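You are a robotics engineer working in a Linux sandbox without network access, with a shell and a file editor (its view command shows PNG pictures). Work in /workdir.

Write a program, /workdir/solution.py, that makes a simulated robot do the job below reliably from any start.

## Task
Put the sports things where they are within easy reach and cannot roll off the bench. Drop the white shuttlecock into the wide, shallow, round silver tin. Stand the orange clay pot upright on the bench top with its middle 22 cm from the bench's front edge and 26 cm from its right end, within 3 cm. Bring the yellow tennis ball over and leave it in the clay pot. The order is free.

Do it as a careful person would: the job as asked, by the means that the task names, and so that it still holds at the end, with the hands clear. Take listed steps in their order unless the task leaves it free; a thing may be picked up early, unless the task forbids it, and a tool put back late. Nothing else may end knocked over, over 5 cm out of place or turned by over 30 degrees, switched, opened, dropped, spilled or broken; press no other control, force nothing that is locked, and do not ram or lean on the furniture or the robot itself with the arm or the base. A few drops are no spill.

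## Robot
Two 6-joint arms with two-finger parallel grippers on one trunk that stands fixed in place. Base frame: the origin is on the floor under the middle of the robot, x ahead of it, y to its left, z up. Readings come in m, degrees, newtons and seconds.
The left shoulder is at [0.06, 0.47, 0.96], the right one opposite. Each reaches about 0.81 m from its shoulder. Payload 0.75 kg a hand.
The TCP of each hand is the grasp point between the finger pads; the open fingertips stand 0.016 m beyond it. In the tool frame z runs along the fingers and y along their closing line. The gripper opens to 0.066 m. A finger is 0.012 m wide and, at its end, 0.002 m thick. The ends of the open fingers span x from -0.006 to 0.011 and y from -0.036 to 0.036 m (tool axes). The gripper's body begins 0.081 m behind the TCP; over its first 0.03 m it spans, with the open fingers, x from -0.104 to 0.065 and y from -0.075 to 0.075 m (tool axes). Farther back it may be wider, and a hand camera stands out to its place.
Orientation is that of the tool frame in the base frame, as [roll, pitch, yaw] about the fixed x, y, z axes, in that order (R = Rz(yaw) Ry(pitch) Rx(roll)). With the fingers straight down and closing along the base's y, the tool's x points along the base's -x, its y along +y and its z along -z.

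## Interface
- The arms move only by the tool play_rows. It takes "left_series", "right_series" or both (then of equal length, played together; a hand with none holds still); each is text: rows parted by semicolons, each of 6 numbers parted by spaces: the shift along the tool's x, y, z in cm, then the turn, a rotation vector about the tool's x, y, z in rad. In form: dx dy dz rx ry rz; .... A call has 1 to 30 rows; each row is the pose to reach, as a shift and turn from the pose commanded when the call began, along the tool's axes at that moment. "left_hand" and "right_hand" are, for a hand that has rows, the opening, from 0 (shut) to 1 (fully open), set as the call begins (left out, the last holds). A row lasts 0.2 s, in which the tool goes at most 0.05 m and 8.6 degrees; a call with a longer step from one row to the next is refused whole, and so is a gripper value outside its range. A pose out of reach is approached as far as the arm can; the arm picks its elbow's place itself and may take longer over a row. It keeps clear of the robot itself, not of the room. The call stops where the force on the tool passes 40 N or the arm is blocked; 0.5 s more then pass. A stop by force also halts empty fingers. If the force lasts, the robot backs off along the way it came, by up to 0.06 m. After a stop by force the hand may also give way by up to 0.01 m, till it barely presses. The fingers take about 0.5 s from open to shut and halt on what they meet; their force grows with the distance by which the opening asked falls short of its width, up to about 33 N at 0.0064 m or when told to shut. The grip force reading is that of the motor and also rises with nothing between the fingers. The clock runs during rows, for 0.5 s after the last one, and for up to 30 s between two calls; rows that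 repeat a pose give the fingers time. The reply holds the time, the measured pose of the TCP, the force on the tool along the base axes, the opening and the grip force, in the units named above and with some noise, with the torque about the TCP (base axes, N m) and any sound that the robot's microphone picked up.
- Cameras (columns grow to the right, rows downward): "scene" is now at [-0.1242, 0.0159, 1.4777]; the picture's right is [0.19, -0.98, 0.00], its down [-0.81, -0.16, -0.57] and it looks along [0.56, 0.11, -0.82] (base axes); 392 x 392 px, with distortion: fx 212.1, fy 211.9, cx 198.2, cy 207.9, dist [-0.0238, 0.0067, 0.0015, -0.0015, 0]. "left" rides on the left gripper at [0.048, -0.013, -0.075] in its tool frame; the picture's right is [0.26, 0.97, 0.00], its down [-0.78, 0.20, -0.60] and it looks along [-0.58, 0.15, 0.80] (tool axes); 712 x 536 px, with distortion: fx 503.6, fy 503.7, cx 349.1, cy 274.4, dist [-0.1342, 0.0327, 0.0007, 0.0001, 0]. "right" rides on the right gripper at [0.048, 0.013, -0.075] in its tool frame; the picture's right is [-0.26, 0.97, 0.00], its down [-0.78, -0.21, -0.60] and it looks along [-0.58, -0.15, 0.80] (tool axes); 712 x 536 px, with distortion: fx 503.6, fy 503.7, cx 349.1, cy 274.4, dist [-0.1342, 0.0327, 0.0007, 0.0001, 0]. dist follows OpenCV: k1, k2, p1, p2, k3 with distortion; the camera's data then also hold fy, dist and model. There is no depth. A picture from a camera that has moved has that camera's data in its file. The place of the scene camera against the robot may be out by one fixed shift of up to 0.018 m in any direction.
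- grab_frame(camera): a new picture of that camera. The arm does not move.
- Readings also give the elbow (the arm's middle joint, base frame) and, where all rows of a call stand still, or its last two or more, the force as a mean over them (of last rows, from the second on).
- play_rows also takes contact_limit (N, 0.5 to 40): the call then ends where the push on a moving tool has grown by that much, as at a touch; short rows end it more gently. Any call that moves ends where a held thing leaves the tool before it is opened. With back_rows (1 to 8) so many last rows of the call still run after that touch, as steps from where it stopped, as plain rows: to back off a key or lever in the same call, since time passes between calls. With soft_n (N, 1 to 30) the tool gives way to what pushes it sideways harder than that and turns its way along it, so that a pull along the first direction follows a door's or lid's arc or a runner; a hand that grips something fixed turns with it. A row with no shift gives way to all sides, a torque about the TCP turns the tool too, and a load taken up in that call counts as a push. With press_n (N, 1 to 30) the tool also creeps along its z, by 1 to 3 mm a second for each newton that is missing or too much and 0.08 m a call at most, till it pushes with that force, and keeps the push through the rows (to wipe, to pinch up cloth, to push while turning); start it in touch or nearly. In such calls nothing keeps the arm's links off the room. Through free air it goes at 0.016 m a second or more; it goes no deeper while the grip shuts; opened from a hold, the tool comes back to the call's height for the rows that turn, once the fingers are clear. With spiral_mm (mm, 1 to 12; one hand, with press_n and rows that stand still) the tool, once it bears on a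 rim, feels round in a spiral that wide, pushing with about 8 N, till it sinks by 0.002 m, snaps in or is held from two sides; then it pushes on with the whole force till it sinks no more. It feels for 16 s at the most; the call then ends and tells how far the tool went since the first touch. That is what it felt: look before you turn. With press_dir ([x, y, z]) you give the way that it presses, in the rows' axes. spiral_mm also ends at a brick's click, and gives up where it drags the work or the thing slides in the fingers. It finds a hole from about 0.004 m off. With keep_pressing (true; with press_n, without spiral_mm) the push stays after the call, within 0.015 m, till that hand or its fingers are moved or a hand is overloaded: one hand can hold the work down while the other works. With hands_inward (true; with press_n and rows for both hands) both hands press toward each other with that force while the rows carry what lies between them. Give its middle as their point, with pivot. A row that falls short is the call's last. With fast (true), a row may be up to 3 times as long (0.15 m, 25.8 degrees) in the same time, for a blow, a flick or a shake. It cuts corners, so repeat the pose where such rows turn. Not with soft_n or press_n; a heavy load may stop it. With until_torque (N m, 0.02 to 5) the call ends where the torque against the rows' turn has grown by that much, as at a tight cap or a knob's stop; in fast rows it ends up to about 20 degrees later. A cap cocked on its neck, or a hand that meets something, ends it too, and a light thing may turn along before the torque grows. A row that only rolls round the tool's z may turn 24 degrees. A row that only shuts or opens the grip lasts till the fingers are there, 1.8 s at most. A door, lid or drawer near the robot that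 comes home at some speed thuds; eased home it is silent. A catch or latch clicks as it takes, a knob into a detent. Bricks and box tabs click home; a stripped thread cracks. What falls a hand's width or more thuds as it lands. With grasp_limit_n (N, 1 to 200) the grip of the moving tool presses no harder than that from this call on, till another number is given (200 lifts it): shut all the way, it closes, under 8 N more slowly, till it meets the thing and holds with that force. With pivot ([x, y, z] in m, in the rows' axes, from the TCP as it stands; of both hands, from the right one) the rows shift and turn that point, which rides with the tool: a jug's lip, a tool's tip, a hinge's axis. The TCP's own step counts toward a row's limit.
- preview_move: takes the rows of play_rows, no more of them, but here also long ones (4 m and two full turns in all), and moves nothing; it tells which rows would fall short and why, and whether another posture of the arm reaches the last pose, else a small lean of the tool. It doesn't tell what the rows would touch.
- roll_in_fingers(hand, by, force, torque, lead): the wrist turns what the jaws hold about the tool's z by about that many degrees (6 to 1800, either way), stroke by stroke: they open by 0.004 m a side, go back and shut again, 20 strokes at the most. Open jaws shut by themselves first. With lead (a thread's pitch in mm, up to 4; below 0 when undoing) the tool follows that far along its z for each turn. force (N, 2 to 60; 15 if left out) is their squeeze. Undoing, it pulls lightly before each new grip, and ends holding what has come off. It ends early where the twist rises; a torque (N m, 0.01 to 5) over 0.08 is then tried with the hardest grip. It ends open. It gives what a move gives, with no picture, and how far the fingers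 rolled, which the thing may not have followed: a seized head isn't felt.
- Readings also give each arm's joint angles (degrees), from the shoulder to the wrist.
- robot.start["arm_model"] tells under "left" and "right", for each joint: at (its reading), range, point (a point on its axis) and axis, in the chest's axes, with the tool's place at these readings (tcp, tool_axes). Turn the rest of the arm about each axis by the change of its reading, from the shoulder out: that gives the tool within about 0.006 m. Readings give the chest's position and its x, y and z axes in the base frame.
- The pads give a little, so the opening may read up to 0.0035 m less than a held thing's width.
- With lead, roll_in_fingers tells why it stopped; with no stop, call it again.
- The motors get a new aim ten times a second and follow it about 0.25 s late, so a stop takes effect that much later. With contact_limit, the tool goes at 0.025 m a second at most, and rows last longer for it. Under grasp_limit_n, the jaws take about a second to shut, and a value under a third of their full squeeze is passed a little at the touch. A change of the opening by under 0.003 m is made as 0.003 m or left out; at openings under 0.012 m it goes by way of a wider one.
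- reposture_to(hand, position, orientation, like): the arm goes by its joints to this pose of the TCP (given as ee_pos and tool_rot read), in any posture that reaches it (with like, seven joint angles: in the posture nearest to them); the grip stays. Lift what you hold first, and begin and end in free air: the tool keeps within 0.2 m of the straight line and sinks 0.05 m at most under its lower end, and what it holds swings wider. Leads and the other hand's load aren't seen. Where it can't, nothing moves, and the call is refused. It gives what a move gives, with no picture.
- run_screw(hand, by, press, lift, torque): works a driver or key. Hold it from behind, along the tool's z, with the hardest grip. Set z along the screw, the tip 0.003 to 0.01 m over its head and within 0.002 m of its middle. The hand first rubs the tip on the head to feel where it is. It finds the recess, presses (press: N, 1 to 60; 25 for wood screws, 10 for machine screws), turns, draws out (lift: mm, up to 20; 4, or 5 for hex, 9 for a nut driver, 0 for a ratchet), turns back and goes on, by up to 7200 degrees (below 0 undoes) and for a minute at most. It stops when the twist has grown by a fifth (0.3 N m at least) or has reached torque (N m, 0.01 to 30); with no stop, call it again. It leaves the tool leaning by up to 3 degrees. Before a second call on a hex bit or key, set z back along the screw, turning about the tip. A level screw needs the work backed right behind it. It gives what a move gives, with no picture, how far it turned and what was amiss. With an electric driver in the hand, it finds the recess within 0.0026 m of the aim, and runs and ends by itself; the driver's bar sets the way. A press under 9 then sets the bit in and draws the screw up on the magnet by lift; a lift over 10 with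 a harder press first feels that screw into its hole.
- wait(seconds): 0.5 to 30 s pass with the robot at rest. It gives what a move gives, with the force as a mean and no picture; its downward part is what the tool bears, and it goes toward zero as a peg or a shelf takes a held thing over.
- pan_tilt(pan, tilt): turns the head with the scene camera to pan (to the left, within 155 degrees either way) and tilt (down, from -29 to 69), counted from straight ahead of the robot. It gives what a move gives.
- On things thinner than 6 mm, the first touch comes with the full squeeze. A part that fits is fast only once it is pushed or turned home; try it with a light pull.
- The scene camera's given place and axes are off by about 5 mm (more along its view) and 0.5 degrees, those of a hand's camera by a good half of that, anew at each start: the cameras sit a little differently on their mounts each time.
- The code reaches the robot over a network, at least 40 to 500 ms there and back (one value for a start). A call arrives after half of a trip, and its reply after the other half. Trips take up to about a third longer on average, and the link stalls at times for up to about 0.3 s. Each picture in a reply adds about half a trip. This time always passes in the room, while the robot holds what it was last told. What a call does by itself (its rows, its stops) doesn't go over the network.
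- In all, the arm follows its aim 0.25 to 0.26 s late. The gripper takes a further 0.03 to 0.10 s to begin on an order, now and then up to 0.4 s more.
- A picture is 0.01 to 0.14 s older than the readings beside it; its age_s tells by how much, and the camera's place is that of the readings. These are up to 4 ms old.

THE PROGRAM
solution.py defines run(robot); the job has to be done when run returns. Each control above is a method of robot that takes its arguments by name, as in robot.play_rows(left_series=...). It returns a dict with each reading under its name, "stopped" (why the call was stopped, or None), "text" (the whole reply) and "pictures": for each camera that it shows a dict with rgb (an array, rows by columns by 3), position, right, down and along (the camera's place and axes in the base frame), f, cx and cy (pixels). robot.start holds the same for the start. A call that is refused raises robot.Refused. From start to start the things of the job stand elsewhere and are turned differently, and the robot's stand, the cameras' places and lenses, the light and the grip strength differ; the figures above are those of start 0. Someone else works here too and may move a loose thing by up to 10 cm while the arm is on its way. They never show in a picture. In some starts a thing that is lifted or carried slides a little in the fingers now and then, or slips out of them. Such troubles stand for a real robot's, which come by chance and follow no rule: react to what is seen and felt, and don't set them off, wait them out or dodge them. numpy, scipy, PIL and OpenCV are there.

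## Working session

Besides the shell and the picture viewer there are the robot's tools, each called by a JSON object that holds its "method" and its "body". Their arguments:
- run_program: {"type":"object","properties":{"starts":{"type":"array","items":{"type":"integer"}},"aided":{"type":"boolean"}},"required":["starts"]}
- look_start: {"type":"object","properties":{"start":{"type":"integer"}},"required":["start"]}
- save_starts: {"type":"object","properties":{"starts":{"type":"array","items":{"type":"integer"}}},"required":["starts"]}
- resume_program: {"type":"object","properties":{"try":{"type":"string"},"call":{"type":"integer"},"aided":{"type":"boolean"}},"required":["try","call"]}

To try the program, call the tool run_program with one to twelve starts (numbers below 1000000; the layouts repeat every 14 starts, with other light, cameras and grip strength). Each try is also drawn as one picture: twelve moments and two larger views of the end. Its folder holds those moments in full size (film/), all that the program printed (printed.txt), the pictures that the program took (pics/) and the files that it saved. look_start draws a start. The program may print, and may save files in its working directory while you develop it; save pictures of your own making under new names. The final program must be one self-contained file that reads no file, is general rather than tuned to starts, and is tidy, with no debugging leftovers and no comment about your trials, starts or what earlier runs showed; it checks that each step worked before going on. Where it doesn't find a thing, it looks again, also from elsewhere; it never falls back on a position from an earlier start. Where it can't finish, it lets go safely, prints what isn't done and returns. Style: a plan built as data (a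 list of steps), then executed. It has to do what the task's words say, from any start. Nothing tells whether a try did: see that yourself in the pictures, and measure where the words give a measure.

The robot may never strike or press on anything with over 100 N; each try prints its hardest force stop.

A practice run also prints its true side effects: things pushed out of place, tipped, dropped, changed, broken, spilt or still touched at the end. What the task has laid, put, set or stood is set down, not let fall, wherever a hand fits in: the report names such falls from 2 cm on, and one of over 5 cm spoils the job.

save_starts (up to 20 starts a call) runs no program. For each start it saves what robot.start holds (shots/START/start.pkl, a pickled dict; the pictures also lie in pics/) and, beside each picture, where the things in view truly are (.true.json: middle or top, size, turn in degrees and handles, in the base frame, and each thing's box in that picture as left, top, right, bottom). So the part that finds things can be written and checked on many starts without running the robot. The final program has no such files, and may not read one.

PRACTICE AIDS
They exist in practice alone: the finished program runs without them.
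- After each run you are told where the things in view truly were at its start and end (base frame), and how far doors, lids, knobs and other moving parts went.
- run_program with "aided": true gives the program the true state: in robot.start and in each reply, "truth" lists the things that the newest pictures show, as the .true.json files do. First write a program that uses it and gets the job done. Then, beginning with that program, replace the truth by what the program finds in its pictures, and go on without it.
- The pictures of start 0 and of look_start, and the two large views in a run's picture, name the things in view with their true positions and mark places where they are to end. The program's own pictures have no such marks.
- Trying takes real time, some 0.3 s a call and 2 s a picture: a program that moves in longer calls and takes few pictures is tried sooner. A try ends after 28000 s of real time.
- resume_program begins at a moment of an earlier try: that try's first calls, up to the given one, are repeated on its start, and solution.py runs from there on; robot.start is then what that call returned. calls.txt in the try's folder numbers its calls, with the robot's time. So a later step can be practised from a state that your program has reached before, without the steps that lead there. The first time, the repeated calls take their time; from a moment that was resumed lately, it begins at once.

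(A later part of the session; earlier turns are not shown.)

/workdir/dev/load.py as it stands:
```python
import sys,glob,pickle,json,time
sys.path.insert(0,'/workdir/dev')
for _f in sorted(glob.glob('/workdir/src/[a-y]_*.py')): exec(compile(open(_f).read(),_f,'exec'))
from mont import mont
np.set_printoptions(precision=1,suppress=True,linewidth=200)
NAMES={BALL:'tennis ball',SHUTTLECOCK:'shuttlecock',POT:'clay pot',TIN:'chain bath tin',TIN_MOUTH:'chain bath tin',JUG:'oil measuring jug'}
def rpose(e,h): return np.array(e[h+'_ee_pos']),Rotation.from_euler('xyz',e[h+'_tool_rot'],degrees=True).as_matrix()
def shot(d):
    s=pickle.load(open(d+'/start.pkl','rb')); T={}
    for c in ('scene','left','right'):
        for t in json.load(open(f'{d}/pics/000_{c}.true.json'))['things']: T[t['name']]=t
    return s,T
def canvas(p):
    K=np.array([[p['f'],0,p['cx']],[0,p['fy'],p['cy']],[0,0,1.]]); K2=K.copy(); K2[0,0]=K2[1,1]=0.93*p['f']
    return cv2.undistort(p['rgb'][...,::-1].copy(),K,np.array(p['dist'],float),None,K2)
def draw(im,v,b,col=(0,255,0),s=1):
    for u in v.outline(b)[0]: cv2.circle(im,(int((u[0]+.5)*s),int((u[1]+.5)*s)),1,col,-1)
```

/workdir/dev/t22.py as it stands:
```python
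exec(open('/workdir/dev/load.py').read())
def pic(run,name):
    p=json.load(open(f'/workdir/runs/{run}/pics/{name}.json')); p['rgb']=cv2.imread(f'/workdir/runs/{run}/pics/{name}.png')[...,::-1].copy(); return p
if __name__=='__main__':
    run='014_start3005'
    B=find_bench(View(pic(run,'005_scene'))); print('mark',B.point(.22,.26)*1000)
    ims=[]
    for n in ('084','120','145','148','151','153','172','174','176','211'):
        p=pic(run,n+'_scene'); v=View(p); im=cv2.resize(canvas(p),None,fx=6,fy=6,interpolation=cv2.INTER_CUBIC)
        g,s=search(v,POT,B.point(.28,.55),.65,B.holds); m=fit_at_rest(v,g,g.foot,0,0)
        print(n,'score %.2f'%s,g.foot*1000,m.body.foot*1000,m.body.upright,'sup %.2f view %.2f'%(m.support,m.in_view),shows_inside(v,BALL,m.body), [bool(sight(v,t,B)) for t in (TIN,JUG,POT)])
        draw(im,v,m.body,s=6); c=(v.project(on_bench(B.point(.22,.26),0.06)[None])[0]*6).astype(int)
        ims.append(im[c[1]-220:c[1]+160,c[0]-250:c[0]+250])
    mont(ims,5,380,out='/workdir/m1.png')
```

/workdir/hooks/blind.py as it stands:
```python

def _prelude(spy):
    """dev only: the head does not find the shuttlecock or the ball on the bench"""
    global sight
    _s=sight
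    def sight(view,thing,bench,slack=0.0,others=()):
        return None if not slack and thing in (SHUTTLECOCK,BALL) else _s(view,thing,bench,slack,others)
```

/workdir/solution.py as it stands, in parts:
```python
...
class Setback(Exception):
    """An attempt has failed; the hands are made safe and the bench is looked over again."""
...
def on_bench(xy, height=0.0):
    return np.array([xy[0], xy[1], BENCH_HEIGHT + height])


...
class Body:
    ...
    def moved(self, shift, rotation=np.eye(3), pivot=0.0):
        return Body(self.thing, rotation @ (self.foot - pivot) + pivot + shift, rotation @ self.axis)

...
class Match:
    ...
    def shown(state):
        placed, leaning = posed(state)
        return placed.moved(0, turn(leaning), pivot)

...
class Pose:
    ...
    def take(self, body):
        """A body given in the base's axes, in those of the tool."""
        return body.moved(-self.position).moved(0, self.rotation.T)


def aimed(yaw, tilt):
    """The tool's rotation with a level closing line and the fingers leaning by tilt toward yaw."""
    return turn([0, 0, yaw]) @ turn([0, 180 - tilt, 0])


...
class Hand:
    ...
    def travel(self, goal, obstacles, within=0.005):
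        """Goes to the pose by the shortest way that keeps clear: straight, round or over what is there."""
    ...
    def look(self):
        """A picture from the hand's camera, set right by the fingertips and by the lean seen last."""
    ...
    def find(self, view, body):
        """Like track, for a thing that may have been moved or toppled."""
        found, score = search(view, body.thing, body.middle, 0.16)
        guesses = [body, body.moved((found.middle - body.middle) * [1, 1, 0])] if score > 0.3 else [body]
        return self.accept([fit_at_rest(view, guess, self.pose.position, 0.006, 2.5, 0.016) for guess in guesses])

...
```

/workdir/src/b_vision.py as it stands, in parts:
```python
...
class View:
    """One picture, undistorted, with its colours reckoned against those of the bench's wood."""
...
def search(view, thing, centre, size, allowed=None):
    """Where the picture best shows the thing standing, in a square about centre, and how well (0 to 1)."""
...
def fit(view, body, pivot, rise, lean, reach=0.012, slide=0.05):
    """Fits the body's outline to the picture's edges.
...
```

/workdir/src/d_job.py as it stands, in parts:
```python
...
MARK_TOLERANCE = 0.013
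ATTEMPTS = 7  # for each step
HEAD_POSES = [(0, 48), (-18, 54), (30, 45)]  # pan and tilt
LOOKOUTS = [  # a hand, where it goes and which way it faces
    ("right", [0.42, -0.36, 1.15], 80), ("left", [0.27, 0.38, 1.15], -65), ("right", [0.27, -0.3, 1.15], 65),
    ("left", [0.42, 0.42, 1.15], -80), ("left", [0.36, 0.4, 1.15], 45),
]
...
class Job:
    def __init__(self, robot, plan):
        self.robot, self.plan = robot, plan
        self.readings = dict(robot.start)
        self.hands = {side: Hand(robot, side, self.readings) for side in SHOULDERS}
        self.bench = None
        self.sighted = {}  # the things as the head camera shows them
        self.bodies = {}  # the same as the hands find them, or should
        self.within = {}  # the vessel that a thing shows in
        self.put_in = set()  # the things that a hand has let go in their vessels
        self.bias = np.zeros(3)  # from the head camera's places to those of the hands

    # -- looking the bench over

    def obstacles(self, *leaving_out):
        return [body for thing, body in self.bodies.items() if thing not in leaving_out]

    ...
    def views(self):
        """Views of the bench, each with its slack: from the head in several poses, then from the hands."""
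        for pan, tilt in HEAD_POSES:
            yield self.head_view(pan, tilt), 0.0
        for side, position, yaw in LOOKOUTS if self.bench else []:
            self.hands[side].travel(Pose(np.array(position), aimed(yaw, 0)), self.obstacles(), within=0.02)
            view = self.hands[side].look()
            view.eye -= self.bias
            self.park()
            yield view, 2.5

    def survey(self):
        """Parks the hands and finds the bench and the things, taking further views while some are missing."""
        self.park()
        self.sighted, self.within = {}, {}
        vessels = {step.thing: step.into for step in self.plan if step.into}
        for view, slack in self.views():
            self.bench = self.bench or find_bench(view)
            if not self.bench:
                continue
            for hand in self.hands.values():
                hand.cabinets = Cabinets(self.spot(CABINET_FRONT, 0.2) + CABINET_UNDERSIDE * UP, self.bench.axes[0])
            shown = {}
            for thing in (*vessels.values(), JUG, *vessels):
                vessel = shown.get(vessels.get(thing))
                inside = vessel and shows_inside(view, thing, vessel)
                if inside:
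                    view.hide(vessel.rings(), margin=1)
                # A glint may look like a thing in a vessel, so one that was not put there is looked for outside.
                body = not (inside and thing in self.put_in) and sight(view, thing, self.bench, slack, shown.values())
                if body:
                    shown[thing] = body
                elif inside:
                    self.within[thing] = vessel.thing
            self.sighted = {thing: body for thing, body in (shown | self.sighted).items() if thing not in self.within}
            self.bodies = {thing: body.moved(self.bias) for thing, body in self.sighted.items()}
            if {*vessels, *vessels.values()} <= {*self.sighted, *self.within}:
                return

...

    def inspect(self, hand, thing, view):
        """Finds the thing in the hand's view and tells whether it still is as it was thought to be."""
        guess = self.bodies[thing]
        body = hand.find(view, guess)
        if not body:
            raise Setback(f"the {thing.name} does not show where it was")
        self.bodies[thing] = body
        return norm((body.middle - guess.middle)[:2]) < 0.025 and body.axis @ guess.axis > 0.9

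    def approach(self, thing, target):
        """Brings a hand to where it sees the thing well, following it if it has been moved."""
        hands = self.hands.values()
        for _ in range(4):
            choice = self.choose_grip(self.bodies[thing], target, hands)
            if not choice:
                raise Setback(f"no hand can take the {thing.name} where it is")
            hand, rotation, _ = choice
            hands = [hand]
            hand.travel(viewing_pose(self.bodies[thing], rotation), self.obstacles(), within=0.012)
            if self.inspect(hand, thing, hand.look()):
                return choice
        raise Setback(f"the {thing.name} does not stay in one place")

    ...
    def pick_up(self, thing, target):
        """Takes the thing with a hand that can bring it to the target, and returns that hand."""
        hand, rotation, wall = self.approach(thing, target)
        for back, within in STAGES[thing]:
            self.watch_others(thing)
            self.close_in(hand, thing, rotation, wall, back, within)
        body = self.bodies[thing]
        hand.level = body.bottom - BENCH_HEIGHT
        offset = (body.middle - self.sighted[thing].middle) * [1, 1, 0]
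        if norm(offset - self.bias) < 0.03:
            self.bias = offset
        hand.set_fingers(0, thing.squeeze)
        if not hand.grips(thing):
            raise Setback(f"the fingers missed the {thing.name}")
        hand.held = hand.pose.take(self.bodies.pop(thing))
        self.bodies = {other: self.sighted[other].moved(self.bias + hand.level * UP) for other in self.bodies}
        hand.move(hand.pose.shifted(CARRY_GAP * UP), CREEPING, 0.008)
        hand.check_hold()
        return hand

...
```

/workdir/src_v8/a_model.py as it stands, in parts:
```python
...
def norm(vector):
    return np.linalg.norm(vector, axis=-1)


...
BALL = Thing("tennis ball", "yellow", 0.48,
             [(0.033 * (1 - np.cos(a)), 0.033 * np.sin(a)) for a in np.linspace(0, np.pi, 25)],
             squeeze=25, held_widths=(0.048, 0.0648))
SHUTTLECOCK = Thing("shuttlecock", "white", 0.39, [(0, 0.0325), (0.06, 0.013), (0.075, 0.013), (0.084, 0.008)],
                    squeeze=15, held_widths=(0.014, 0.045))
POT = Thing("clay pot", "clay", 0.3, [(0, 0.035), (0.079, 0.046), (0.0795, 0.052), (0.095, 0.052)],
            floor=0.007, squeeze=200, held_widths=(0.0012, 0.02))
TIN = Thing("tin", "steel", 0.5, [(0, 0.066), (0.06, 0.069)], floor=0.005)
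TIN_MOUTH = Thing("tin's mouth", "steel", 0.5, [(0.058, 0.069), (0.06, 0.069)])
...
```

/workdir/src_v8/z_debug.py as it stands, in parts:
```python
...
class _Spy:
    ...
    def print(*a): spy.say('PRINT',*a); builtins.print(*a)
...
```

{"method": "run_program", "body": {"starts": [7000,7003,7007], "aided": true}}

```text
start 7000: the program ran to its end; ended at 1165 s after 630 calls; force stops 0; side effects: oil jug was pushed out of place; picture: runs/034_start7000/film.png
truly, at the start (base frame, m): shuttlecock middle [0.287, 0.352, 0.902], turned -88.0 degrees; chain bath tin middle [0.461, 0.232, 0.89], turned -81.0 degrees; clay pot middle [0.567, -0.125, 0.907], turned -60.0 degrees; parts bench top top [0.43, 0.4, 0.86], turned -90.0 degrees; tennis ball middle [0.374, 0.1, 0.893], turned 85.0 degrees; oil measuring jug middle [0.54, 0.062, 0.925], turned -90.0 degrees; angles drawer middle [0.416, 0.03, 0.723], slid to 0.0 (shut 0.0, open 0.408)
truly, at the end (base frame, m): shuttlecock middle [0.484, 0.24, 0.906], turned -89.0 degrees; chain bath tin middle [0.461, 0.232, 0.89], turned -81.0 degrees; clay pot middle [0.525, -0.028, 0.907], turned -101.0 degrees; parts bench top top [0.43, 0.4, 0.86], turned -90.0 degrees; tennis ball middle [0.383, 0.03, 0.893], turned 117.0 degrees; wax tin middle [0.29, 0.54, 0.873], turned -90.0 degrees; wax pad middle [0.288, 0.675, 0.874]; empty soda can middle [0.31, 0.75, 0.921], turned -90.0 degrees; empty soda can middle [0.31, 0.85, 0.921], turned -90.0 degrees; drill press chuck guard middle [0.395, -0.757, 1.208], turned to 0.0 degrees (shut 0.0, open 100.0); shop rag middle [0.47, 0.401, 0.861], its own corners [[0.339, 0.435, 0.861], [0.34, 0.433, 0.863], [0.575, 0.48, 0.863], [0.575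, 0.482, 0.861]], 52% lying open; drill press chuck middle [0.46, -0.75, 1.135], turned to 0.0 degrees (shut 0.0, open 360.0)
truly, parts that move: angles drawer slides from 0 (shut) to 408 (open) mm: 0 at the start, 0 to 0 on the way, 0 at the end; drill press chuck guard turns from 0 (shut) to 100 (open) degrees: 0 at the start, 0 to 0 on the way, 0 at the end; drill press chuck turns from 0 (shut) to 360 (open) degrees: 0 at the start, 0 to 0 on the way, 0 at the end; drill press switch turns from 0 (shut) to 50 (open) degrees: -0 at the start, -0 to -0 on the way, -0 at the end; drill press quill slides from 0 (shut) to 80 (open) mm: -0 at the start, -0 to -0 on the way, -0 at the end; M10 x 50 drawer slides from 0 (shut) to 115 (open) mm: 0 at the start, 0 to 0 on the way, 0 at the end; M8 x 50 drawer slides from 0 (shut) to 115 (open) mm: 0 at the start, 0 to 0 on the way, 0 at the end; M12 x 50 drawer slides from 0 (shut) to 115 (open) mm: 0 at the start, 0 to 0 on the way, 0 at the end
Setback: the clay pot does not show round the ball
Setback: the clay pot does not show round the ball
Setback: the clay pot does not show round the ball
Setback: the clay pot does not show round the ball
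Setback: the tennis ball cannot be brought to its place
Setback: no hand can take the clay pot where it is
Setback: no hand can take the clay pot where it is
Setback: no hand can take the clay pot where it is
Not done: clay pot onto its mark; tennis ball into the clay pot

start 7003: the program ran to its end; ended at 447 s after 259 calls; force stops 0; side effects: none; picture: runs/034_start7003/film.png
truly, at the start (base frame, m): shuttlecock middle [0.317, 0.15, 0.902], turned 18.0 degrees; chain bath tin middle [0.537, 0.112, 0.89], turned -119.0 degrees; clay pot middle [0.491, -0.316, 0.907], turned -93.0 degrees; parts bench top top [0.43, 0.3, 0.86], turned -90.0 degrees; tennis ball middle [0.374, 0.007, 0.893], turned 20.0 degrees; wax tin middle [0.29, 0.44, 0.873], turned -90.0 degrees; empty soda can middle [0.31, 0.65, 0.921], turned -90.0 degrees; wax pad middle [0.288, 0.575, 0.874]; shop rag middle [0.47, 0.301, 0.861], its own corners [[0.339, 0.335, 0.861], [0.34, 0.333, 0.863], [0.575, 0.38, 0.863], [0.575, 0.382, 0.861]], 52% lying open; steel mending plate middle [0.6, 0.5, 0.863], turned -90.0 degrees; oil measuring jug middle [0.54, -0.042, 0.925], turned -90.0 degrees; parts scale tare button middle [0.444, 0.725, 0.879], slid to -0.0 (shut 0.0, open 0.002); M12 washer drawer middle [0.77, 0.497, 1.151], slid to 0.0 (shut 0.0, open 0.115); 26 mm bearing drawer middle [0.77, 0.497, 1.083], slid to 0.0 (shut 0.0, open 0.115); M14 washer drawer middle [0.77, 0.403, 1.151], slid to 0.0 (shut 0.0, open 0.115); 28 mm bearing drawer middle [0.77, 0.403, 1.083], slid to 0.0 (shut 0.0, open 0.115)
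truly, at the end (base frame, m): shuttlecock middle [0.542, 0.12, 0.906], turned 32.0 degrees; chain bath tin middle [0.537, 0.112, 0.89], turned -119.0 degrees; clay pot middle [0.415, -0.132, 0.907], turned -73.0 degrees; parts bench top top [0.43, 0.3, 0.86], turned -90.0 degrees; tennis ball middle [0.416, -0.132, 0.898], turned 65.0 degrees; empty soda can middle [0.31, 0.65, 0.921], turned -90.0 degrees; wax pad middle [0.288, 0.575, 0.874]; wax tin middle [0.29, 0.44, 0.873], turned -90.0 degrees; empty soda can middle [0.31, 0.75, 0.921], turned -90.0 degrees
truly, parts that move: parts scale tare button slides from 0 (shut) to 2 (open) mm: -0 at the start, -0 to -0 on the way, -0 at the end; M12 washer drawer slides from 0 (shut) to 115 (open) mm: 0 at the start, 0 to 0 on the way, 0 at the end; 26 mm bearing drawer slides from 0 (shut) to 115 (open) mm: 0 at the start, 0 to 0 on the way, 0 at the end; M14 washer drawer slides from 0 (shut) to 115 (open) mm: 0 at the start, 0 to 0 on the way, 0 at the end; 28 mm bearing drawer slides from 0 (shut) to 115 (open) mm: 0 at the start, 0 to 0 on the way, 0 at the end; angles drawer slides from 0 (shut) to 408 (open) mm: 0 at the start, 0 to 0 on the way, 0 at the end; M10 x 40 drawer slides from 0 (shut) to 115 (open) mm: 0 at the start, 0 to 0 on the way, 0 at the end; M8 x 40 drawer slides from 0 (shut) to 115 (open) mm: 0 at the start, 0 to 0 on the way, 0 at the end
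Setback: the clay pot does not show round the ball
Setback: the clay pot does not show round the ball
All done.

start 7007: the program ran to its end; ended at 1394 s after 750 calls; force stops 0; side effects: none; picture: runs/034_start7007/film.png
truly, at the start (base frame, m): shuttlecock middle [0.34, 0.142, 0.902], turned -101.0 degrees; chain bath tin middle [0.505, 0.12, 0.89], turned 29.0 degrees; clay pot middle [0.519, -0.211, 0.907], turned -81.0 degrees; parts bench top top [0.43, 0.3, 0.86], turned -90.0 degrees; tennis ball middle [0.355, -0.022, 0.893], turned -1.0 degrees; oil measuring jug middle [0.54, -0.049, 0.925], turned -90.0 degrees; shop rag middle [0.47, 0.301, 0.861], its own corners [[0.339, 0.335, 0.861], [0.34, 0.333, 0.863], [0.575, 0.38, 0.863], [0.575, 0.382, 0.861]], 52% lying open; angles drawer middle [0.416, -0.07, 0.723], slid to 0.0 (shut 0.0, open 0.408); wax tin middle [0.29, 0.44, 0.873], turned -90.0 degrees
truly, at the end (base frame, m): shuttlecock middle [0.527, 0.116, 0.906], turned -85.0 degrees; chain bath tin middle [0.505, 0.12, 0.89], turned 29.0 degrees; clay pot middle [0.446, -0.157, 0.907], turned -88.0 degrees; parts bench top top [0.43, 0.3, 0.86], turned -90.0 degrees; tennis ball middle [0.564, -0.291, 0.893], turned 110.0 degrees; empty soda can middle [0.31, 0.65, 0.921], turned -90.0 degrees; wax pad middle [0.288, 0.575, 0.874]; wax tin middle [0.29, 0.44, 0.873], turned -90.0 degrees; empty soda can middle [0.31, 0.75, 0.921], turned -90.0 degrees
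truly, parts that move: angles drawer slides from 0 (shut) to 408 (open) mm: 0 at the start, 0 to 0 on the way, 0 at the end; M10 x 50 drawer slides from 0 (shut) to 115 (open) mm: 0 at the start, 0 to 0 on the way, 0 at the end; M8 x 50 drawer slides from 0 (shut) to 115 (open) mm: 0 at the start, 0 to 0 on the way, 0 at the end; M12 x 50 drawer slides from 0 (shut) to 115 (open) mm: 0 at the start, 0 to 0 on the way, 0 at the end; M10 x 40 drawer slides from 0 (shut) to 115 (open) mm: 0 at the start, 0 to 0 on the way, 0 at the end; M8 x 40 drawer slides from 0 (shut) to 115 (open) mm: 0 at the start, 0 to 0 on the way, 0 at the end; M12 x 40 drawer slides from 0 (shut) to 115 (open) mm: 0 at the start, 0 to 0 on the way, 0 at the end; M6 x 40 drawer slides from 0 (shut) to 115 (open) mm: 0 at the start, 0 to 0 on the way, 0 at the end
Setback: the clay pot does not show round the ball
Setback: the clay pot does not show round the ball
Setback: the clay pot does not show round the ball
Setback: the clay pot does not show round the ball
Setback: something is in the right hand's way
Setback: the clay pot does not show round the ball
Setback: the clay pot does not show round the ball
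Not done: clay pot onto its mark; tennis ball into the clay pot
```

```bash
cd /workdir && cp solution_v8_final.py solution.py && cat dev/tr.sh && for r in 034_start7000 034_start7003 034_start7007; do echo == $r; grep -E "mark|PRINT|> attempt|TRUTH (oil|clay)" $(find runs/$r -name trace.txt) | cut -c1-130 | head -48; done
```

```text
#!/bin/bash
# usage: tr.sh rundir  -> cleaned trace
grep -v -E "^(left_|right_|t: |$)" /workdir/runs/$1/trace.txt | grep -v "LYING sup 0.[0-7]" | cut -c1-${W:-165}
== 034_start7000
    mark [429.5 -28.7] bias [0. 0. 0.]
> attempt shuttlecock into the tin
    mark [429.5 -28.7] bias [3.9 1.3 0. ]
> attempt clay pot onto its mark
      TRUTH clay pot [0.572, -0.122, 0.908] tilt 1
      TRUTH clay pot [0.571, -0.125, 0.919] tilt 2
      TRUTH clay pot [0.573, -0.124, 0.926] tilt 1
      TRUTH clay pot [0.576, -0.124, 0.928] tilt 1
      TRUTH clay pot [0.523, -0.094, 0.934] tilt 1
      TRUTH clay pot [0.47, -0.065, 0.93] tilt 2
      TRUTH clay pot [0.416, -0.033, 0.933] tilt 2
      TRUTH clay pot [0.418, -0.033, 0.93] tilt 2
      TRUTH clay pot [0.418, -0.034, 0.927] tilt 2
      TRUTH clay pot [0.418, -0.035, 0.922] tilt 2
      TRUTH clay pot [0.418, -0.035, 0.91] tilt 1
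    mark [429.5 -28.7] bias [-19.3 -13.3   0. ]
> attempt tennis ball into the clay pot
PRINT Setback: the clay pot does not show round the ball
    mark [429.5 -28.7] bias [ -1.7 -20.9   0. ]
> attempt tennis ball into the clay pot
PRINT Setback: the clay pot does not show round the ball
    mark [429.5 -28.7] bias [ 22.1 -17.1   0. ]
> attempt tennis ball into the clay pot
PRINT Setback: the clay pot does not show round the ball
    mark [429.5 -28.7] bias [ 39.2 -12.    0. ]
> attempt tennis ball into the clay pot
PRINT Setback: the clay pot does not show round the ball
    mark [429.5 -28.7] bias [54.1 -6.3  0. ]
> attempt tennis ball into the clay pot
PRINT Setback: the tennis ball cannot be brought to its place
    mark [429.5 -28.7] bias [71.2 -3.4  0. ]
> attempt tennis ball into the clay pot
      TRUTH clay pot [0.412, -0.012, 0.908] tilt 0
      TRUTH clay pot [0.404, 0.047, 0.907] tilt 0
      TRUTH clay pot [0.401, 0.106, 0.908] tilt 0
      TRUTH clay pot [0.403, 0.108, 0.907] tilt 0
    mark [429.5 -28.7] bias [87.  -0.7  0. ]
> attempt clay pot onto its mark
      TRUTH clay pot [0.395, 0.118, 0.909] tilt 3
      TRUTH clay pot [0.39, 0.118, 0.911] tilt 3
      TRUTH clay pot [0.394, 0.113, 0.933] tilt 3
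      TRUTH clay pot [0.443, 0.091, 0.951] tilt 5
      TRUTH clay pot [0.491, 0.071, 0.936] tilt 3
      TRUTH oil measuring jug [0.583, 0.043, 0.925] tilt 0
      TRUTH clay pot [0.506, 0.022, 0.935] tilt 4
      TRUTH oil measuring jug [0.605, 0.018, 0.925] tilt 0
      TRUTH clay pot [0.52, -0.031, 0.935] tilt 4
      TRUTH oil measuring jug [0.614, 0.002, 0.925] tilt 0
== 034_start7003
    mark [ 417.6 -139.2] bias [0. 0. 0.]
> attempt shuttlecock into the tin
    mark [ 417.6 -139.2] bias [ 0.4  1.4 -0. ]
> attempt clay pot onto its mark
      TRUTH clay pot [0.494, -0.313, 0.908] tilt 0
      TRUTH clay pot [0.494, -0.318, 0.921] tilt 6
      TRUTH clay pot [0.497, -0.317, 0.926] tilt 6
      TRUTH clay pot [0.473, -0.258, 0.923] tilt 6
      TRUTH clay pot [0.442, -0.197, 0.938] tilt 6
      TRUTH clay pot [0.417, -0.138, 0.932] tilt 6
      TRUTH clay pot [0.419, -0.135, 0.925] tilt 6
      TRUTH clay pot [0.416, -0.137, 0.914] tilt 6
      TRUTH clay pot [0.417, -0.136, 0.908] tilt 2
    mark [ 417.6 -139.2] bias [-10.8   1.5   0. ]
> attempt tennis ball into the clay pot
PRINT Setback: the clay pot does not show round the ball
    mark [ 417.6 -139.2] bias [-17.  -23.8  -0. ]
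> attempt tennis ball into the clay pot
PRINT Setback: the clay pot does not show round the ball
    mark [ 417.6 -139.2] bias [-11.6 -14.9   0. ]
> attempt tennis ball into the clay pot
    mark [ 417.6 -139.2] bias [-7.5 -5.1  0. ]
PRINT All done.
== 034_start7007
    mark [ 439.7 -144.9] bias [0. 0. 0.]
> attempt shuttlecock into the tin
    mark [ 439.7 -144.9] bias [ 1.5 -6.9 -0. ]
> attempt clay pot onto its mark
      TRUTH clay pot [0.522, -0.209, 0.908] tilt 0
      TRUTH clay pot [0.521, -0.211, 0.924] tilt 2
      TRUTH clay pot [0.522, -0.209, 0.93] tilt 2
      TRUTH clay pot [0.486, -0.18, 0.922] tilt 2
      TRUTH clay pot [0.445, -0.154, 0.934] tilt 2
      TRUTH clay pot [0.446, -0.152, 0.929] tilt 2
      TRUTH clay pot [0.443, -0.151, 0.925] tilt 2
      TRUTH clay pot [0.444, -0.15, 0.92] tilt 2
      TRUTH clay pot [0.444, -0.152, 0.909] tilt 2
    mark [ 439.7 -144.9] bias [ 1.5 -6.9 -0. ]
> attempt clay pot onto its mark
      TRUTH clay pot [0.449, -0.151, 0.908] tilt 0
      TRUTH clay pot [0.449, -0.153, 0.926] tilt 2
      TRUTH clay pot [0.45, -0.152, 0.93] tilt 2
      TRUTH clay pot [0.447, -0.152, 0.928] tilt 2
      TRUTH clay pot [0.447, -0.152, 0.934] tilt 2
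      TRUTH clay pot [0.448, -0.152, 0.926] tilt 2
      TRUTH clay pot [0.447, -0.152, 0.917] tilt 2
      TRUTH clay pot [0.449, -0.149, 0.915] tilt 2
      TRUTH clay pot [0.446, -0.151, 0.909] tilt 2
    mark [ 439.7 -144.9] bias [ 1.5 -6.9 -0. ]
> attempt clay pot onto its mark
      TRUTH clay pot [0.452, -0.15, 0.908] tilt 1
      TRUTH clay pot [0.452, -0.154, 0.925] tilt 2
      TRUTH clay pot [0.454, -0.151, 0.932] tilt 2
      TRUTH clay pot [0.45, -0.153, 0.925] tilt 2
      TRUTH clay pot [0.449, -0.153, 0.928] tilt 2
      TRUTH clay pot [0.449, -0.152, 0.934] tilt 2
      TRUTH clay pot [0.449, -0.152, 0.927] tilt 2
      TRUTH clay pot [0.447, -0.151, 0.914] tilt 2
      TRUTH clay pot [0.45, -0.151, 0.914] tilt 2
      TRUTH clay pot [0.45, -0.153, 0.909] tilt 2
    mark [ 439.7 -144.9] bias [ 1.5 -6.9 -0. ]
> attempt clay pot onto its mark
      TRUTH clay pot [0.45, -0.156, 0.928] tilt 2
      TRUTH clay pot [0.446, -0.157, 0.926] tilt 2
      TRUTH clay pot [0.444, -0.157, 0.934] tilt 2
      TRUTH clay pot [0.443, -0.154, 0.926] tilt 2
      TRUTH clay pot [0.444, -0.155, 0.918] tilt 2
      TRUTH clay pot [0.445, -0.156, 0.912] tilt 3
      TRUTH clay pot [0.445, -0.157, 0.909] tilt 2
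    mark [ 439.7 -144.9] bias [ 1.5 -6.9 -0. ]
> attempt clay pot onto its mark
      TRUTH clay pot [0.448, -0.161, 0.927] tilt 2
```

```bash
cd /workdir && ls runs/030_start7007 && head -c 900 runs/030_start7007/calls.txt; echo; ls runs | sed 's/_start.*//' | uniq -c | tr '\n' ' '; echo; ls shots | wc -l; cat > dev/t42.py <<'EOF'
exec(open('/workdir/dev/t22.py').read().split("if __name__")[0])
import os
from multiprocessing import Pool
cv2.setNumThreads(1)
def one(d):
    s,T=shot(d); v=View(s['pictures']['scene']); out={}
    for t in (SHUTTLECOCK,BALL,POT,TIN):
        tr=T.get(NAMES[t])
        if not tr: continue
        c=np.array(tr['centre']); th=TIN_MOUTH if t is TIN else t
        g,sc=search(v,th,c,0.08); m=fit(v,g,g.foot,0,0)
        if m.good and m.support>0.8 and m.in_view>0.8: out[t.name]=c[:2]-m.body.foot[:2]
    return out
if __name__=='__main__':
    with Pool(2) as p: out=p.map(one,sorted(glob.glob('/workdir/shots/*')))
    for n in ('shuttlecock','tennis ball','clay pot','tin'):
        e=np.array([norm(o[n]) for o in out if n in o])*1000; print(n,len(e),np.percentile(e,[50,75,90,95,100]))
EOF
OMP_NUM_THREADS=1 python3 dev/t42.py
echo "--- biases in earlier traces"; for f in runs/0[12]*/trace.txt; do grep -o "bias \[.*" $f | tr -d 'bias[]' | awk -v f=$f '{n=sqrt($1*$1+$2*$2); s=s" "int(n)} END{print f":"s}'; done | awk '{m=0; for(i=2;i<=NF;i++) if($i>m) m=$i; if(m>=22) print}' | head -40; ls runs/0[12]*/trace.txt | wc -l
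```

```text
calls.txt
film
film.png
pics
printed.txt
solution.py
1 4.6 s play_rows
2 7.5 s play_rows
3 9.0 s pan_tilt
4 9.3 s grab_frame
5 15.2 s play_rows
6 15.6 s grab_frame
7 17.8 s play_rows
8 18.2 s grab_frame
9 19.4 s grab_frame
10 22.6 s play_rows
11 22.9 s grab_frame
12 23.9 s grab_frame
13 26.2 s play_rows
14 26.6 s grab_frame
15 27.5 s grab_frame
16 30.9 s play_rows
17 34.9 s play_rows
18 37.3 s play_rows
19 39.2 s play_rows
20 39.5 s grab_frame
21 42.5 s play_rows
22 44.7 s play_rows
23 46.7 s play_rows
24 48.7 s play_rows
25 50.0 s play_rows
26 50.4 s grab_frame
27 51.1 s grab_frame
28 53.1 s play_rows
29 54.9 s play_rows
30 56.6 s play_rows
31 58.2 s play_rows
32 59.9 s play_rows
33 61.5 s play_rows
34 63.2 s play_rows
35 64.4 s play_rows
36 66.7 s play_rows
37 69.6 s play_rows
38 71.8 s play_rows
39 74.0 s play_rows
40 76.1 s play_rows
41 81.1 s play_rows
42 81.4 s grab_frame
43 86.5 s play_rows
44 86.9 s grab_frame
45 88.1 s grab_frame

      1 002       1 003       1 004       1 007       6 008       8 009      12 010      12 011       6 012       5 013      12 014       4 015       3 016      12 017       1 018       1 019       1 020       1 021      12 022      12 023      12 024      12 025       1 026       1 027       1 028       1 029      12 030       1 031       1 032      12 033       3 034 
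54
shuttlecock 54 [11.5 17.7 22.8 23.4 27.3]
tennis ball 54 [12.8 19.1 25.2 27.1 28.4]
clay pot 41 [14.  19.6 24.6 28.4 33.6]
tin 40 [14.7 20.7 27.5 29.4 31. ]
--- biases in earlier traces
runs/010_start1005/trace.txt: 0 17 17 25 17 32
runs/010_start1007/trace.txt: 0 12 22 27
runs/011_start2001/trace.txt: 0 21 38 34
runs/011_start2006/trace.txt: 0 12 12 12 25 25 25 25 25 25
runs/012_start2012/trace.txt: 0 13 24 17 21 20
runs/012_start2013/trace.txt: 0 18 29 28 25
runs/012_start2014/trace.txt: 0 0 22 26 25 24
runs/013_start2016/trace.txt: 0 0 22 13 17 24 17
runs/013_start2017/trace.txt: 0 0 22 22 22 36 21
runs/015_start3005/trace.txt: 0 25 25 45 36 23
runs/016_start3005/trace.txt: 0 26 25 42 29 22
runs/022_start2102/trace.txt: 0 0 15 22 17 15
runs/022_start2105/trace.txt: 0 10 10 23 12
runs/022_start2108/trace.txt: 0 15 24 14
runs/026_start6001/trace.txt: 0 12 22 9
runs/029_start6001/trace.txt: 0 22 11 11
58
```

```bash
cd /workdir && python3 - <<'EOF'
p='src/d_job.py'; s=open(p).read()
def rep(old,new):
    global s
    assert s.count(old)==1,(s.count(old),old)
    s=s.replace(old,new)
rep('''ATTEMPTS = 7  # for each step
''','''ATTEMPTS = 9  # for each step
MOST_BIAS = 0.05  # by which the head camera can be out against the hands
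''')
rep('''        self.bodies = {}  # the same as the hands find them, or should
''','''        self.glimpsed = set()  # those among them that only a hand's camera showed, from afar and roughly
        self.bodies = {}  # the same as the hands find them, or should
''')
rep('''        self.bias = np.zeros(3)  # from the head camera's places to those of the hands
''','''        self.bias = np.zeros(3)  # from the head camera's places to those of the hands
        self.last_offset = np.zeros(3)  # the same for the thing that a hand came to last
''')
rep('''        self.sighted, self.within = {}, {}
''','''        self.sighted, self.glimpsed, self.within = {}, set(), {}
''')
rep('''            self.sighted = {thing: body for thing, body in (shown | self.sighted).items() if thing not in self.within}
''','''            if slack:
                self.glimpsed |= shown.keys() - self.sighted.keys()
            self.sighted = {thing: body for thing, body in (shown | self.sighted).items() if thing not in self.within}
''')
rep('''    def inspect(self, hand, thing, view):
        """Finds the thing in the hand's view and tells whether it still is as it was thought to be."""
        guess = self.bodies[thing]
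        body = hand.find(view, guess)
        if not body:
            raise Setback(f"the {thing.name} does not show where it was")
        self.bodies[thing] = body
''','''    def offset(self, thing):
        """From where the head saw the thing to where the hand finds it."""
        if thing in self.glimpsed:
            return self.bias
        return (self.bodies[thing].middle - self.sighted[thing].middle) * [1, 1, 0]

    def inspect(self, hand, thing):
        """Finds the thing with the hand's camera and tells whether it still is as it was thought to be.

        If it is far from where the head saw it, either it has been moved or the bias is wrong. Only the
        second shows again after a new survey.
        """
        guess = self.bodies[thing]
        body = hand.find(hand.look(), guess)
        if not body:
            raise Setback(f"the {thing.name} does not show where it was")
        self.bodies[thing] = body
        expected, self.last_offset = [self.bias, self.last_offset], self.offset(thing)
        if norm(expected - self.last_offset).min() > 0.025:
            raise Setback(f"the {thing.name} is not where the head saw it")
''')
rep('''"""Brings a hand to where it sees the thing well, following it if it has been moved."""''','''"""Brings a hand to where it sees the thing well; returns that hand, its rotation and the wall to take."""''')
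rep('''            if self.inspect(hand, thing, hand.look()):
''','''            if self.inspect(hand, thing):
''')
rep('''        offset = (body.middle - self.sighted[thing].middle) * [1, 1, 0]
        if norm(offset - self.bias) < 0.03:
''','''        offset = self.offset(thing)
        if norm(offset - self.last_offset) < 0.025 and norm(offset) < MOST_BIAS:
''')
open(p,'w').write(s)
EOF
awk 'length>120' src/[a-y]_*.py; ./build.sh && cat hooks/blind.py >> solution.py && python3 -m py_compile solution.py && rm -rf __pycache__ && diff src/d_job.py src_v8/d_job.py | head -100
```

```text
22,23c22
< ATTEMPTS = 9  # for each step
< MOST_BIAS = 0.05  # by which the head camera can be out against the hands
---
> ATTEMPTS = 7  # for each step
25,28c24
< LOOKOUTS = [  # a hand, where it goes and which way it faces
<     ("right", [0.42, -0.36, 1.15], 80), ("left", [0.27, 0.38, 1.15], -65), ("right", [0.27, -0.3, 1.15], 65),
<     ("left", [0.42, 0.42, 1.15], -80), ("left", [0.36, 0.4, 1.15], 45),
< ]
---
> LOOKOUTS = [("right", [0.42, -0.36, 1.15], 80), ("left", [0.42, 0.42, 1.15], -80), ("left", [0.36, 0.4, 1.15], 45)]
80c76
<     The view may lean by about as many degrees as the slack.
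---
>     The view's height may be out by the slack.
88,90c84,85
<     match = fit_at_rest(view, guess, view.eye, 0, slack)
<     sure = match.good and match.support > 0.65 and norm(match.lean) <= 4 * slack
<     return Body(thing, match.body.foot, match.body.axis) if sure else None
---
>     match = fit_at_rest(view, guess, guess.foot, slack, 0)
>     return Body(thing, match.body.foot, match.body.axis) if match.good and match.support > 0.65 else None
107d101
<         self.glimpsed = set()  # those among them that only a hand's camera showed, from afar and roughly
112d105
<         self.last_offset = np.zeros(3)  # the same for the thing that a hand came to last
141c134
<             yield view, 2.5
---
>             yield view, 0.015
146c139
<         self.sighted, self.glimpsed, self.within = {}, set(), {}
---
>         self.sighted, self.within = {}, {}
166,167d158
<             if slack:
<                 self.glimpsed |= shown.keys() - self.sighted.keys()
236,247c227,228
<     def offset(self, thing):
<         """From where the head saw the thing to where the hand finds it."""
<         if thing in self.glimpsed:
<             return self.bias
<         return (self.bodies[thing].middle - self.sighted[thing].middle) * [1, 1, 0]
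< 
<     def inspect(self, hand, thing):
<         """Finds the thing with the hand's camera and tells whether it still is as it was thought to be.
< 
<         If it is far from where the head saw it, either it has been moved or the bias is wrong. Only the
<         second shows again after a new survey.
<         """
---
>     def inspect(self, hand, thing, view):
>         """Finds the thing in the hand's view and tells whether it still is as it was thought to be."""
249c230
<         body = hand.find(hand.look(), guess)
---
>         body = hand.find(view, guess)
253,255d233
<         expected, self.last_offset = [self.bias, self.last_offset], self.offset(thing)
<         if norm(expected - self.last_offset).min() > 0.025:
<             raise Setback(f"the {thing.name} is not where the head saw it")
259c237
<         """Brings a hand to where it sees the thing well; returns that hand, its rotation and the wall to take."""
---
>         """Brings a hand to where it sees the thing well, following it if it has been moved."""
268c246
<             if self.inspect(hand, thing):
---
>             if self.inspect(hand, thing, hand.look()):
306,307c284,285
<         offset = self.offset(thing)
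<         if norm(offset - self.last_offset) < 0.025 and norm(offset) < MOST_BIAS:
---
>         offset = (body.middle - self.sighted[thing].middle) * [1, 1, 0]
>         if norm(offset - self.bias) < 0.03:
```

{"method": "run_program", "body": {"starts": [7000,7003,7007], "aided": true}}

```text
start 7000: the program ran to its end; ended at 283 s after 148 calls; force stops 0; side effects: none; picture: runs/035_start7000/film.png
truly, at the start (base frame, m): shuttlecock middle [0.287, 0.352, 0.902], turned -88.0 degrees; chain bath tin middle [0.461, 0.232, 0.89], turned -81.0 degrees; clay pot middle [0.567, -0.125, 0.907], turned -60.0 degrees; parts bench top top [0.43, 0.4, 0.86], turned -90.0 degrees; tennis ball middle [0.374, 0.1, 0.893], turned 85.0 degrees; oil measuring jug middle [0.54, 0.062, 0.925], turned -90.0 degrees; angles drawer middle [0.416, 0.03, 0.723], slid to 0.0 (shut 0.0, open 0.408)
truly, at the end (base frame, m): shuttlecock middle [0.479, 0.241, 0.906], turned -90.0 degrees; chain bath tin middle [0.461, 0.232, 0.89], turned -80.0 degrees; clay pot middle [0.413, -0.04, 0.907], turned -28.0 degrees; parts bench top top [0.43, 0.4, 0.86], turned -90.0 degrees; tennis ball middle [0.414, -0.039, 0.898], turned 104.0 degrees; wax tin middle [0.29, 0.54, 0.873], turned -90.0 degrees; wax pad middle [0.288, 0.675, 0.874]; empty soda can middle [0.31, 0.75, 0.921], turned -90.0 degrees; drill press chuck guard middle [0.395, -0.757, 1.208], turned to 0.0 degrees (shut 0.0, open 100.0); shop rag middle [0.47, 0.401, 0.861], its own corners [[0.339, 0.435, 0.861], [0.34, 0.433, 0.863], [0.575, 0.48, 0.863], [0.575, 0.482, 0.861]], 52% lying open; drill press chuck middle [0.46, -0.75, 1.135], turned to 0.0 degrees (shut 0.0, open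 360.0)
truly, parts that move: angles drawer slides from 0 (shut) to 408 (open) mm: 0 at the start, 0 to 0 on the way, 0 at the end; drill press chuck guard turns from 0 (shut) to 100 (open) degrees: 0 at the start, 0 to 0 on the way, 0 at the end; drill press chuck turns from 0 (shut) to 360 (open) degrees: 0 at the start, 0 to 0 on the way, 0 at the end; drill press switch turns from 0 (shut) to 50 (open) degrees: -0 at the start, -0 to -0 on the way, -0 at the end; drill press quill slides from 0 (shut) to 80 (open) mm: -0 at the start, -0 to -0 on the way, -0 at the end; M10 x 50 drawer slides from 0 (shut) to 115 (open) mm: 0 at the start, 0 to 0 on the way, 0 at the end; M8 x 50 drawer slides from 0 (shut) to 115 (open) mm: 0 at the start, 0 to 0 on the way, 0 at the end; M12 x 50 drawer slides from 0 (shut) to 115 (open) mm: 0 at the start, 0 to 0 on the way, 0 at the end
All done.

start 7003: the program ran to its end; ended at 761 s after 323 calls; force stops 0; side effects: none; picture: runs/035_start7003/film.png
truly, at the start (base frame, m): shuttlecock middle [0.317, 0.15, 0.902], turned 18.0 degrees; chain bath tin middle [0.537, 0.112, 0.89], turned -119.0 degrees; clay pot middle [0.491, -0.316, 0.907], turned -93.0 degrees; parts bench top top [0.43, 0.3, 0.86], turned -90.0 degrees; tennis ball middle [0.374, 0.007, 0.893], turned 20.0 degrees; wax tin middle [0.29, 0.44, 0.873], turned -90.0 degrees; empty soda can middle [0.31, 0.65, 0.921], turned -90.0 degrees; wax pad middle [0.288, 0.575, 0.874]; shop rag middle [0.47, 0.301, 0.861], its own corners [[0.339, 0.335, 0.861], [0.34, 0.333, 0.863], [0.575, 0.38, 0.863], [0.575, 0.382, 0.861]], 52% lying open; steel mending plate middle [0.6, 0.5, 0.863], turned -90.0 degrees; oil measuring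 jug middle [0.54, -0.042, 0.925], turned -90.0 degrees; parts scale tare button middle [0.444, 0.725, 0.879], slid to -0.0 (shut 0.0, open 0.002); M12 washer drawer middle [0.77, 0.497, 1.151], slid to 0.0 (shut 0.0, open 0.115); 26 mm bearing drawer middle [0.77, 0.497, 1.083], slid to 0.0 (shut 0.0, open 0.115); M14 washer drawer middle [0.77, 0.403, 1.151], slid to 0.0 (shut 0.0, open 0.115); 28 mm bearing drawer middle [0.77, 0.403, 1.083], slid to 0.0 (shut 0.0, open 0.115)
truly, at the end (base frame, m): shuttlecock middle [0.26, 0.137, 0.902], turned 17.0 degrees; chain bath tin middle [0.537, 0.112, 0.89], turned -119.0 degrees; clay pot middle [0.416, -0.13, 0.907], turned -57.0 degrees; parts bench top top [0.43, 0.3, 0.86], turned -90.0 degrees; tennis ball middle [0.416, -0.13, 0.898], turned 74.0 degrees; empty soda can middle [0.31, 0.65, 0.921], turned -90.0 degrees; wax pad middle [0.288, 0.575, 0.874]; wax tin middle [0.29, 0.44, 0.873], turned -90.0 degrees; empty soda can middle [0.31, 0.75, 0.921], turned -90.0 degrees; parts scale tare button middle [0.444, 0.725, 0.879], slid to -0.0 (shut 0.0, open 0.002); shop rag middle [0.47, 0.301, 0.861], its own corners [[0.339, 0.335, 0.861], [0.34, 0.333, 0.863], [0.575, 0.38, 0.863], [0.575, 0.382, 0.861]], 52% lying open
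truly, parts that move: parts scale tare button slides from 0 (shut) to 2 (open) mm: -0 at the start, -0 to -0 on the way, -0 at the end; M12 washer drawer slides from 0 (shut) to 115 (open) mm: 0 at the start, 0 to 0 on the way, 0 at the end; 26 mm bearing drawer slides from 0 (shut) to 115 (open) mm: 0 at the start, 0 to 0 on the way, 0 at the end; M14 washer drawer slides from 0 (shut) to 115 (open) mm: 0 at the start, 0 to 0 on the way, 0 at the end; 28 mm bearing drawer slides from 0 (shut) to 115 (open) mm: 0 at the start, 0 to 0 on the way, 0 at the end; angles drawer slides from 0 (shut) to 408 (open) mm: 0 at the start, 0 to 0 on the way, 0 at the end; M10 x 40 drawer slides from 0 (shut) to 115 (open) mm: 0 at the start, 0 to 0 on the way, 0 at the end; M8 x 40 drawer slides from 0 (shut) to 115 (open) mm: 0 at the start, 0 to 0 on the way, 0 at the end
Setback: the shuttlecock is not where the hand came to take it
Setback: the shuttlecock is nowhere to be seen
Setback: the shuttlecock is nowhere to be seen
Setback: the shuttlecock is nowhere to be seen
Setback: the shuttlecock is nowhere to be seen
Setback: the shuttlecock is nowhere to be seen
Setback: the shuttlecock is nowhere to be seen
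Setback: the shuttlecock is nowhere to be seen
Setback: the shuttlecock is nowhere to be seen
Not done: shuttlecock into the tin

start 7007: the program ran to its end; ended at 299 s after 156 calls; force stops 0; side effects: none; picture: runs/035_start7007/film.png
truly, at the start (base frame, m): shuttlecock middle [0.34, 0.142, 0.902], turned -101.0 degrees; chain bath tin middle [0.505, 0.12, 0.89], turned 29.0 degrees; clay pot middle [0.519, -0.211, 0.907], turned -81.0 degrees; parts bench top top [0.43, 0.3, 0.86], turned -90.0 degrees; tennis ball middle [0.355, -0.022, 0.893], turned -1.0 degrees; oil measuring jug middle [0.54, -0.049, 0.925], turned -90.0 degrees; shop rag middle [0.47, 0.301, 0.861], its own corners [[0.339, 0.335, 0.861], [0.34, 0.333, 0.863], [0.575, 0.38, 0.863], [0.575, 0.382, 0.861]], 52% lying open; angles drawer middle [0.416, -0.07, 0.723], slid to 0.0 (shut 0.0, open 0.408); wax tin middle [0.29, 0.44, 0.873], turned -90.0 degrees
truly, at the end (base frame, m): shuttlecock middle [0.529, 0.12, 0.906], turned -84.0 degrees; chain bath tin middle [0.505, 0.12, 0.89], turned 29.0 degrees; clay pot middle [0.415, -0.141, 0.907], turned -70.0 degrees; parts bench top top [0.43, 0.3, 0.86], turned -90.0 degrees; tennis ball middle [0.415, -0.14, 0.898], turned -29.0 degrees; empty soda can middle [0.31, 0.65, 0.921], turned -90.0 degrees; wax pad middle [0.288, 0.575, 0.874]; empty soda can middle [0.31, 0.75, 0.921], turned -90.0 degrees; wax tin middle [0.29, 0.44, 0.873], turned -90.0 degrees
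truly, parts that move: angles drawer slides from 0 (shut) to 408 (open) mm: 0 at the start, 0 to 0 on the way, 0 at the end; M10 x 50 drawer slides from 0 (shut) to 115 (open) mm: 0 at the start, 0 to 0 on the way, 0 at the end; M8 x 50 drawer slides from 0 (shut) to 115 (open) mm: 0 at the start, 0 to 0 on the way, 0 at the end; M12 x 50 drawer slides from 0 (shut) to 115 (open) mm: 0 at the start, 0 to 0 on the way, 0 at the end; M10 x 40 drawer slides from 0 (shut) to 115 (open) mm: 0 at the start, 0 to 0 on the way, 0 at the end; M8 x 40 drawer slides from 0 (shut) to 115 (open) mm: 0 at the start, 0 to 0 on the way, 0 at the end; M12 x 40 drawer slides from 0 (shut) to 115 (open) mm: 0 at the start, 0 to 0 on the way, 0 at the end; M6 x 40 drawer slides from 0 (shut) to 115 (open) mm: 0 at the start, 0 to 0 on the way, 0 at the end
Setback: the clay pot is not where the head saw it
All done.
```

```bash
cd /workdir && grep -E "TRUTH shut|PRINT" runs/035_start7003/trace.txt | head -4; python3 - <<'EOF'
p='src/d_job.py'; s=open(p).read()
def rep(old,new):
    global s
    assert s.count(old)==1,(s.count(old),old)
    s=s.replace(old,new)
rep('''    ("right", [0.42, -0.36, 1.15], 80), ("left", [0.27, 0.38, 1.15], -65), ("right", [0.27, -0.3, 1.15], 65),
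    ("left", [0.42, 0.42, 1.15], -80), ("left", [0.36, 0.4, 1.15], 45),
]
''','''    ("right", (0.42, -0.36), 80), ("left", (0.27, 0.38), -65), ("right", (0.27, -0.3), 65),
    ("left", (0.27, 0.38), -100), ("right", (0.27, -0.3), 100), ("left", (0.42, 0.42), -80), ("left", (0.36, 0.4), 45),
]
LOOKOUT_HEIGHT = 0.29
''')
rep('''        for side, position, yaw in LOOKOUTS if self.bench else []:
            self.hands[side].travel(Pose(np.array(position), aimed(yaw, 0)), self.obstacles(), within=0.02)
''','''        for side, xy, yaw in LOOKOUTS if self.bench else []:
            self.hands[side].travel(Pose(on_bench(xy, LOOKOUT_HEIGHT), aimed(yaw, 0)), self.obstacles(), within=0.02)
''')
open(p,'w').write(s)
EOF
awk 'length>120' src/[a-y]_*.py; ./build.sh && cat hooks/blind.py >> solution.py && python3 -m py_compile solution.py && rm -rf __pycache__
```

```text
      TRUTH shuttlecock [0.26, 0.137, 0.902] tilt 0
PRINT Setback: the shuttlecock is not where the hand came to take it
PRINT Setback: the shuttlecock is nowhere to be seen
PRINT Setback: the shuttlecock is nowhere to be seen
```

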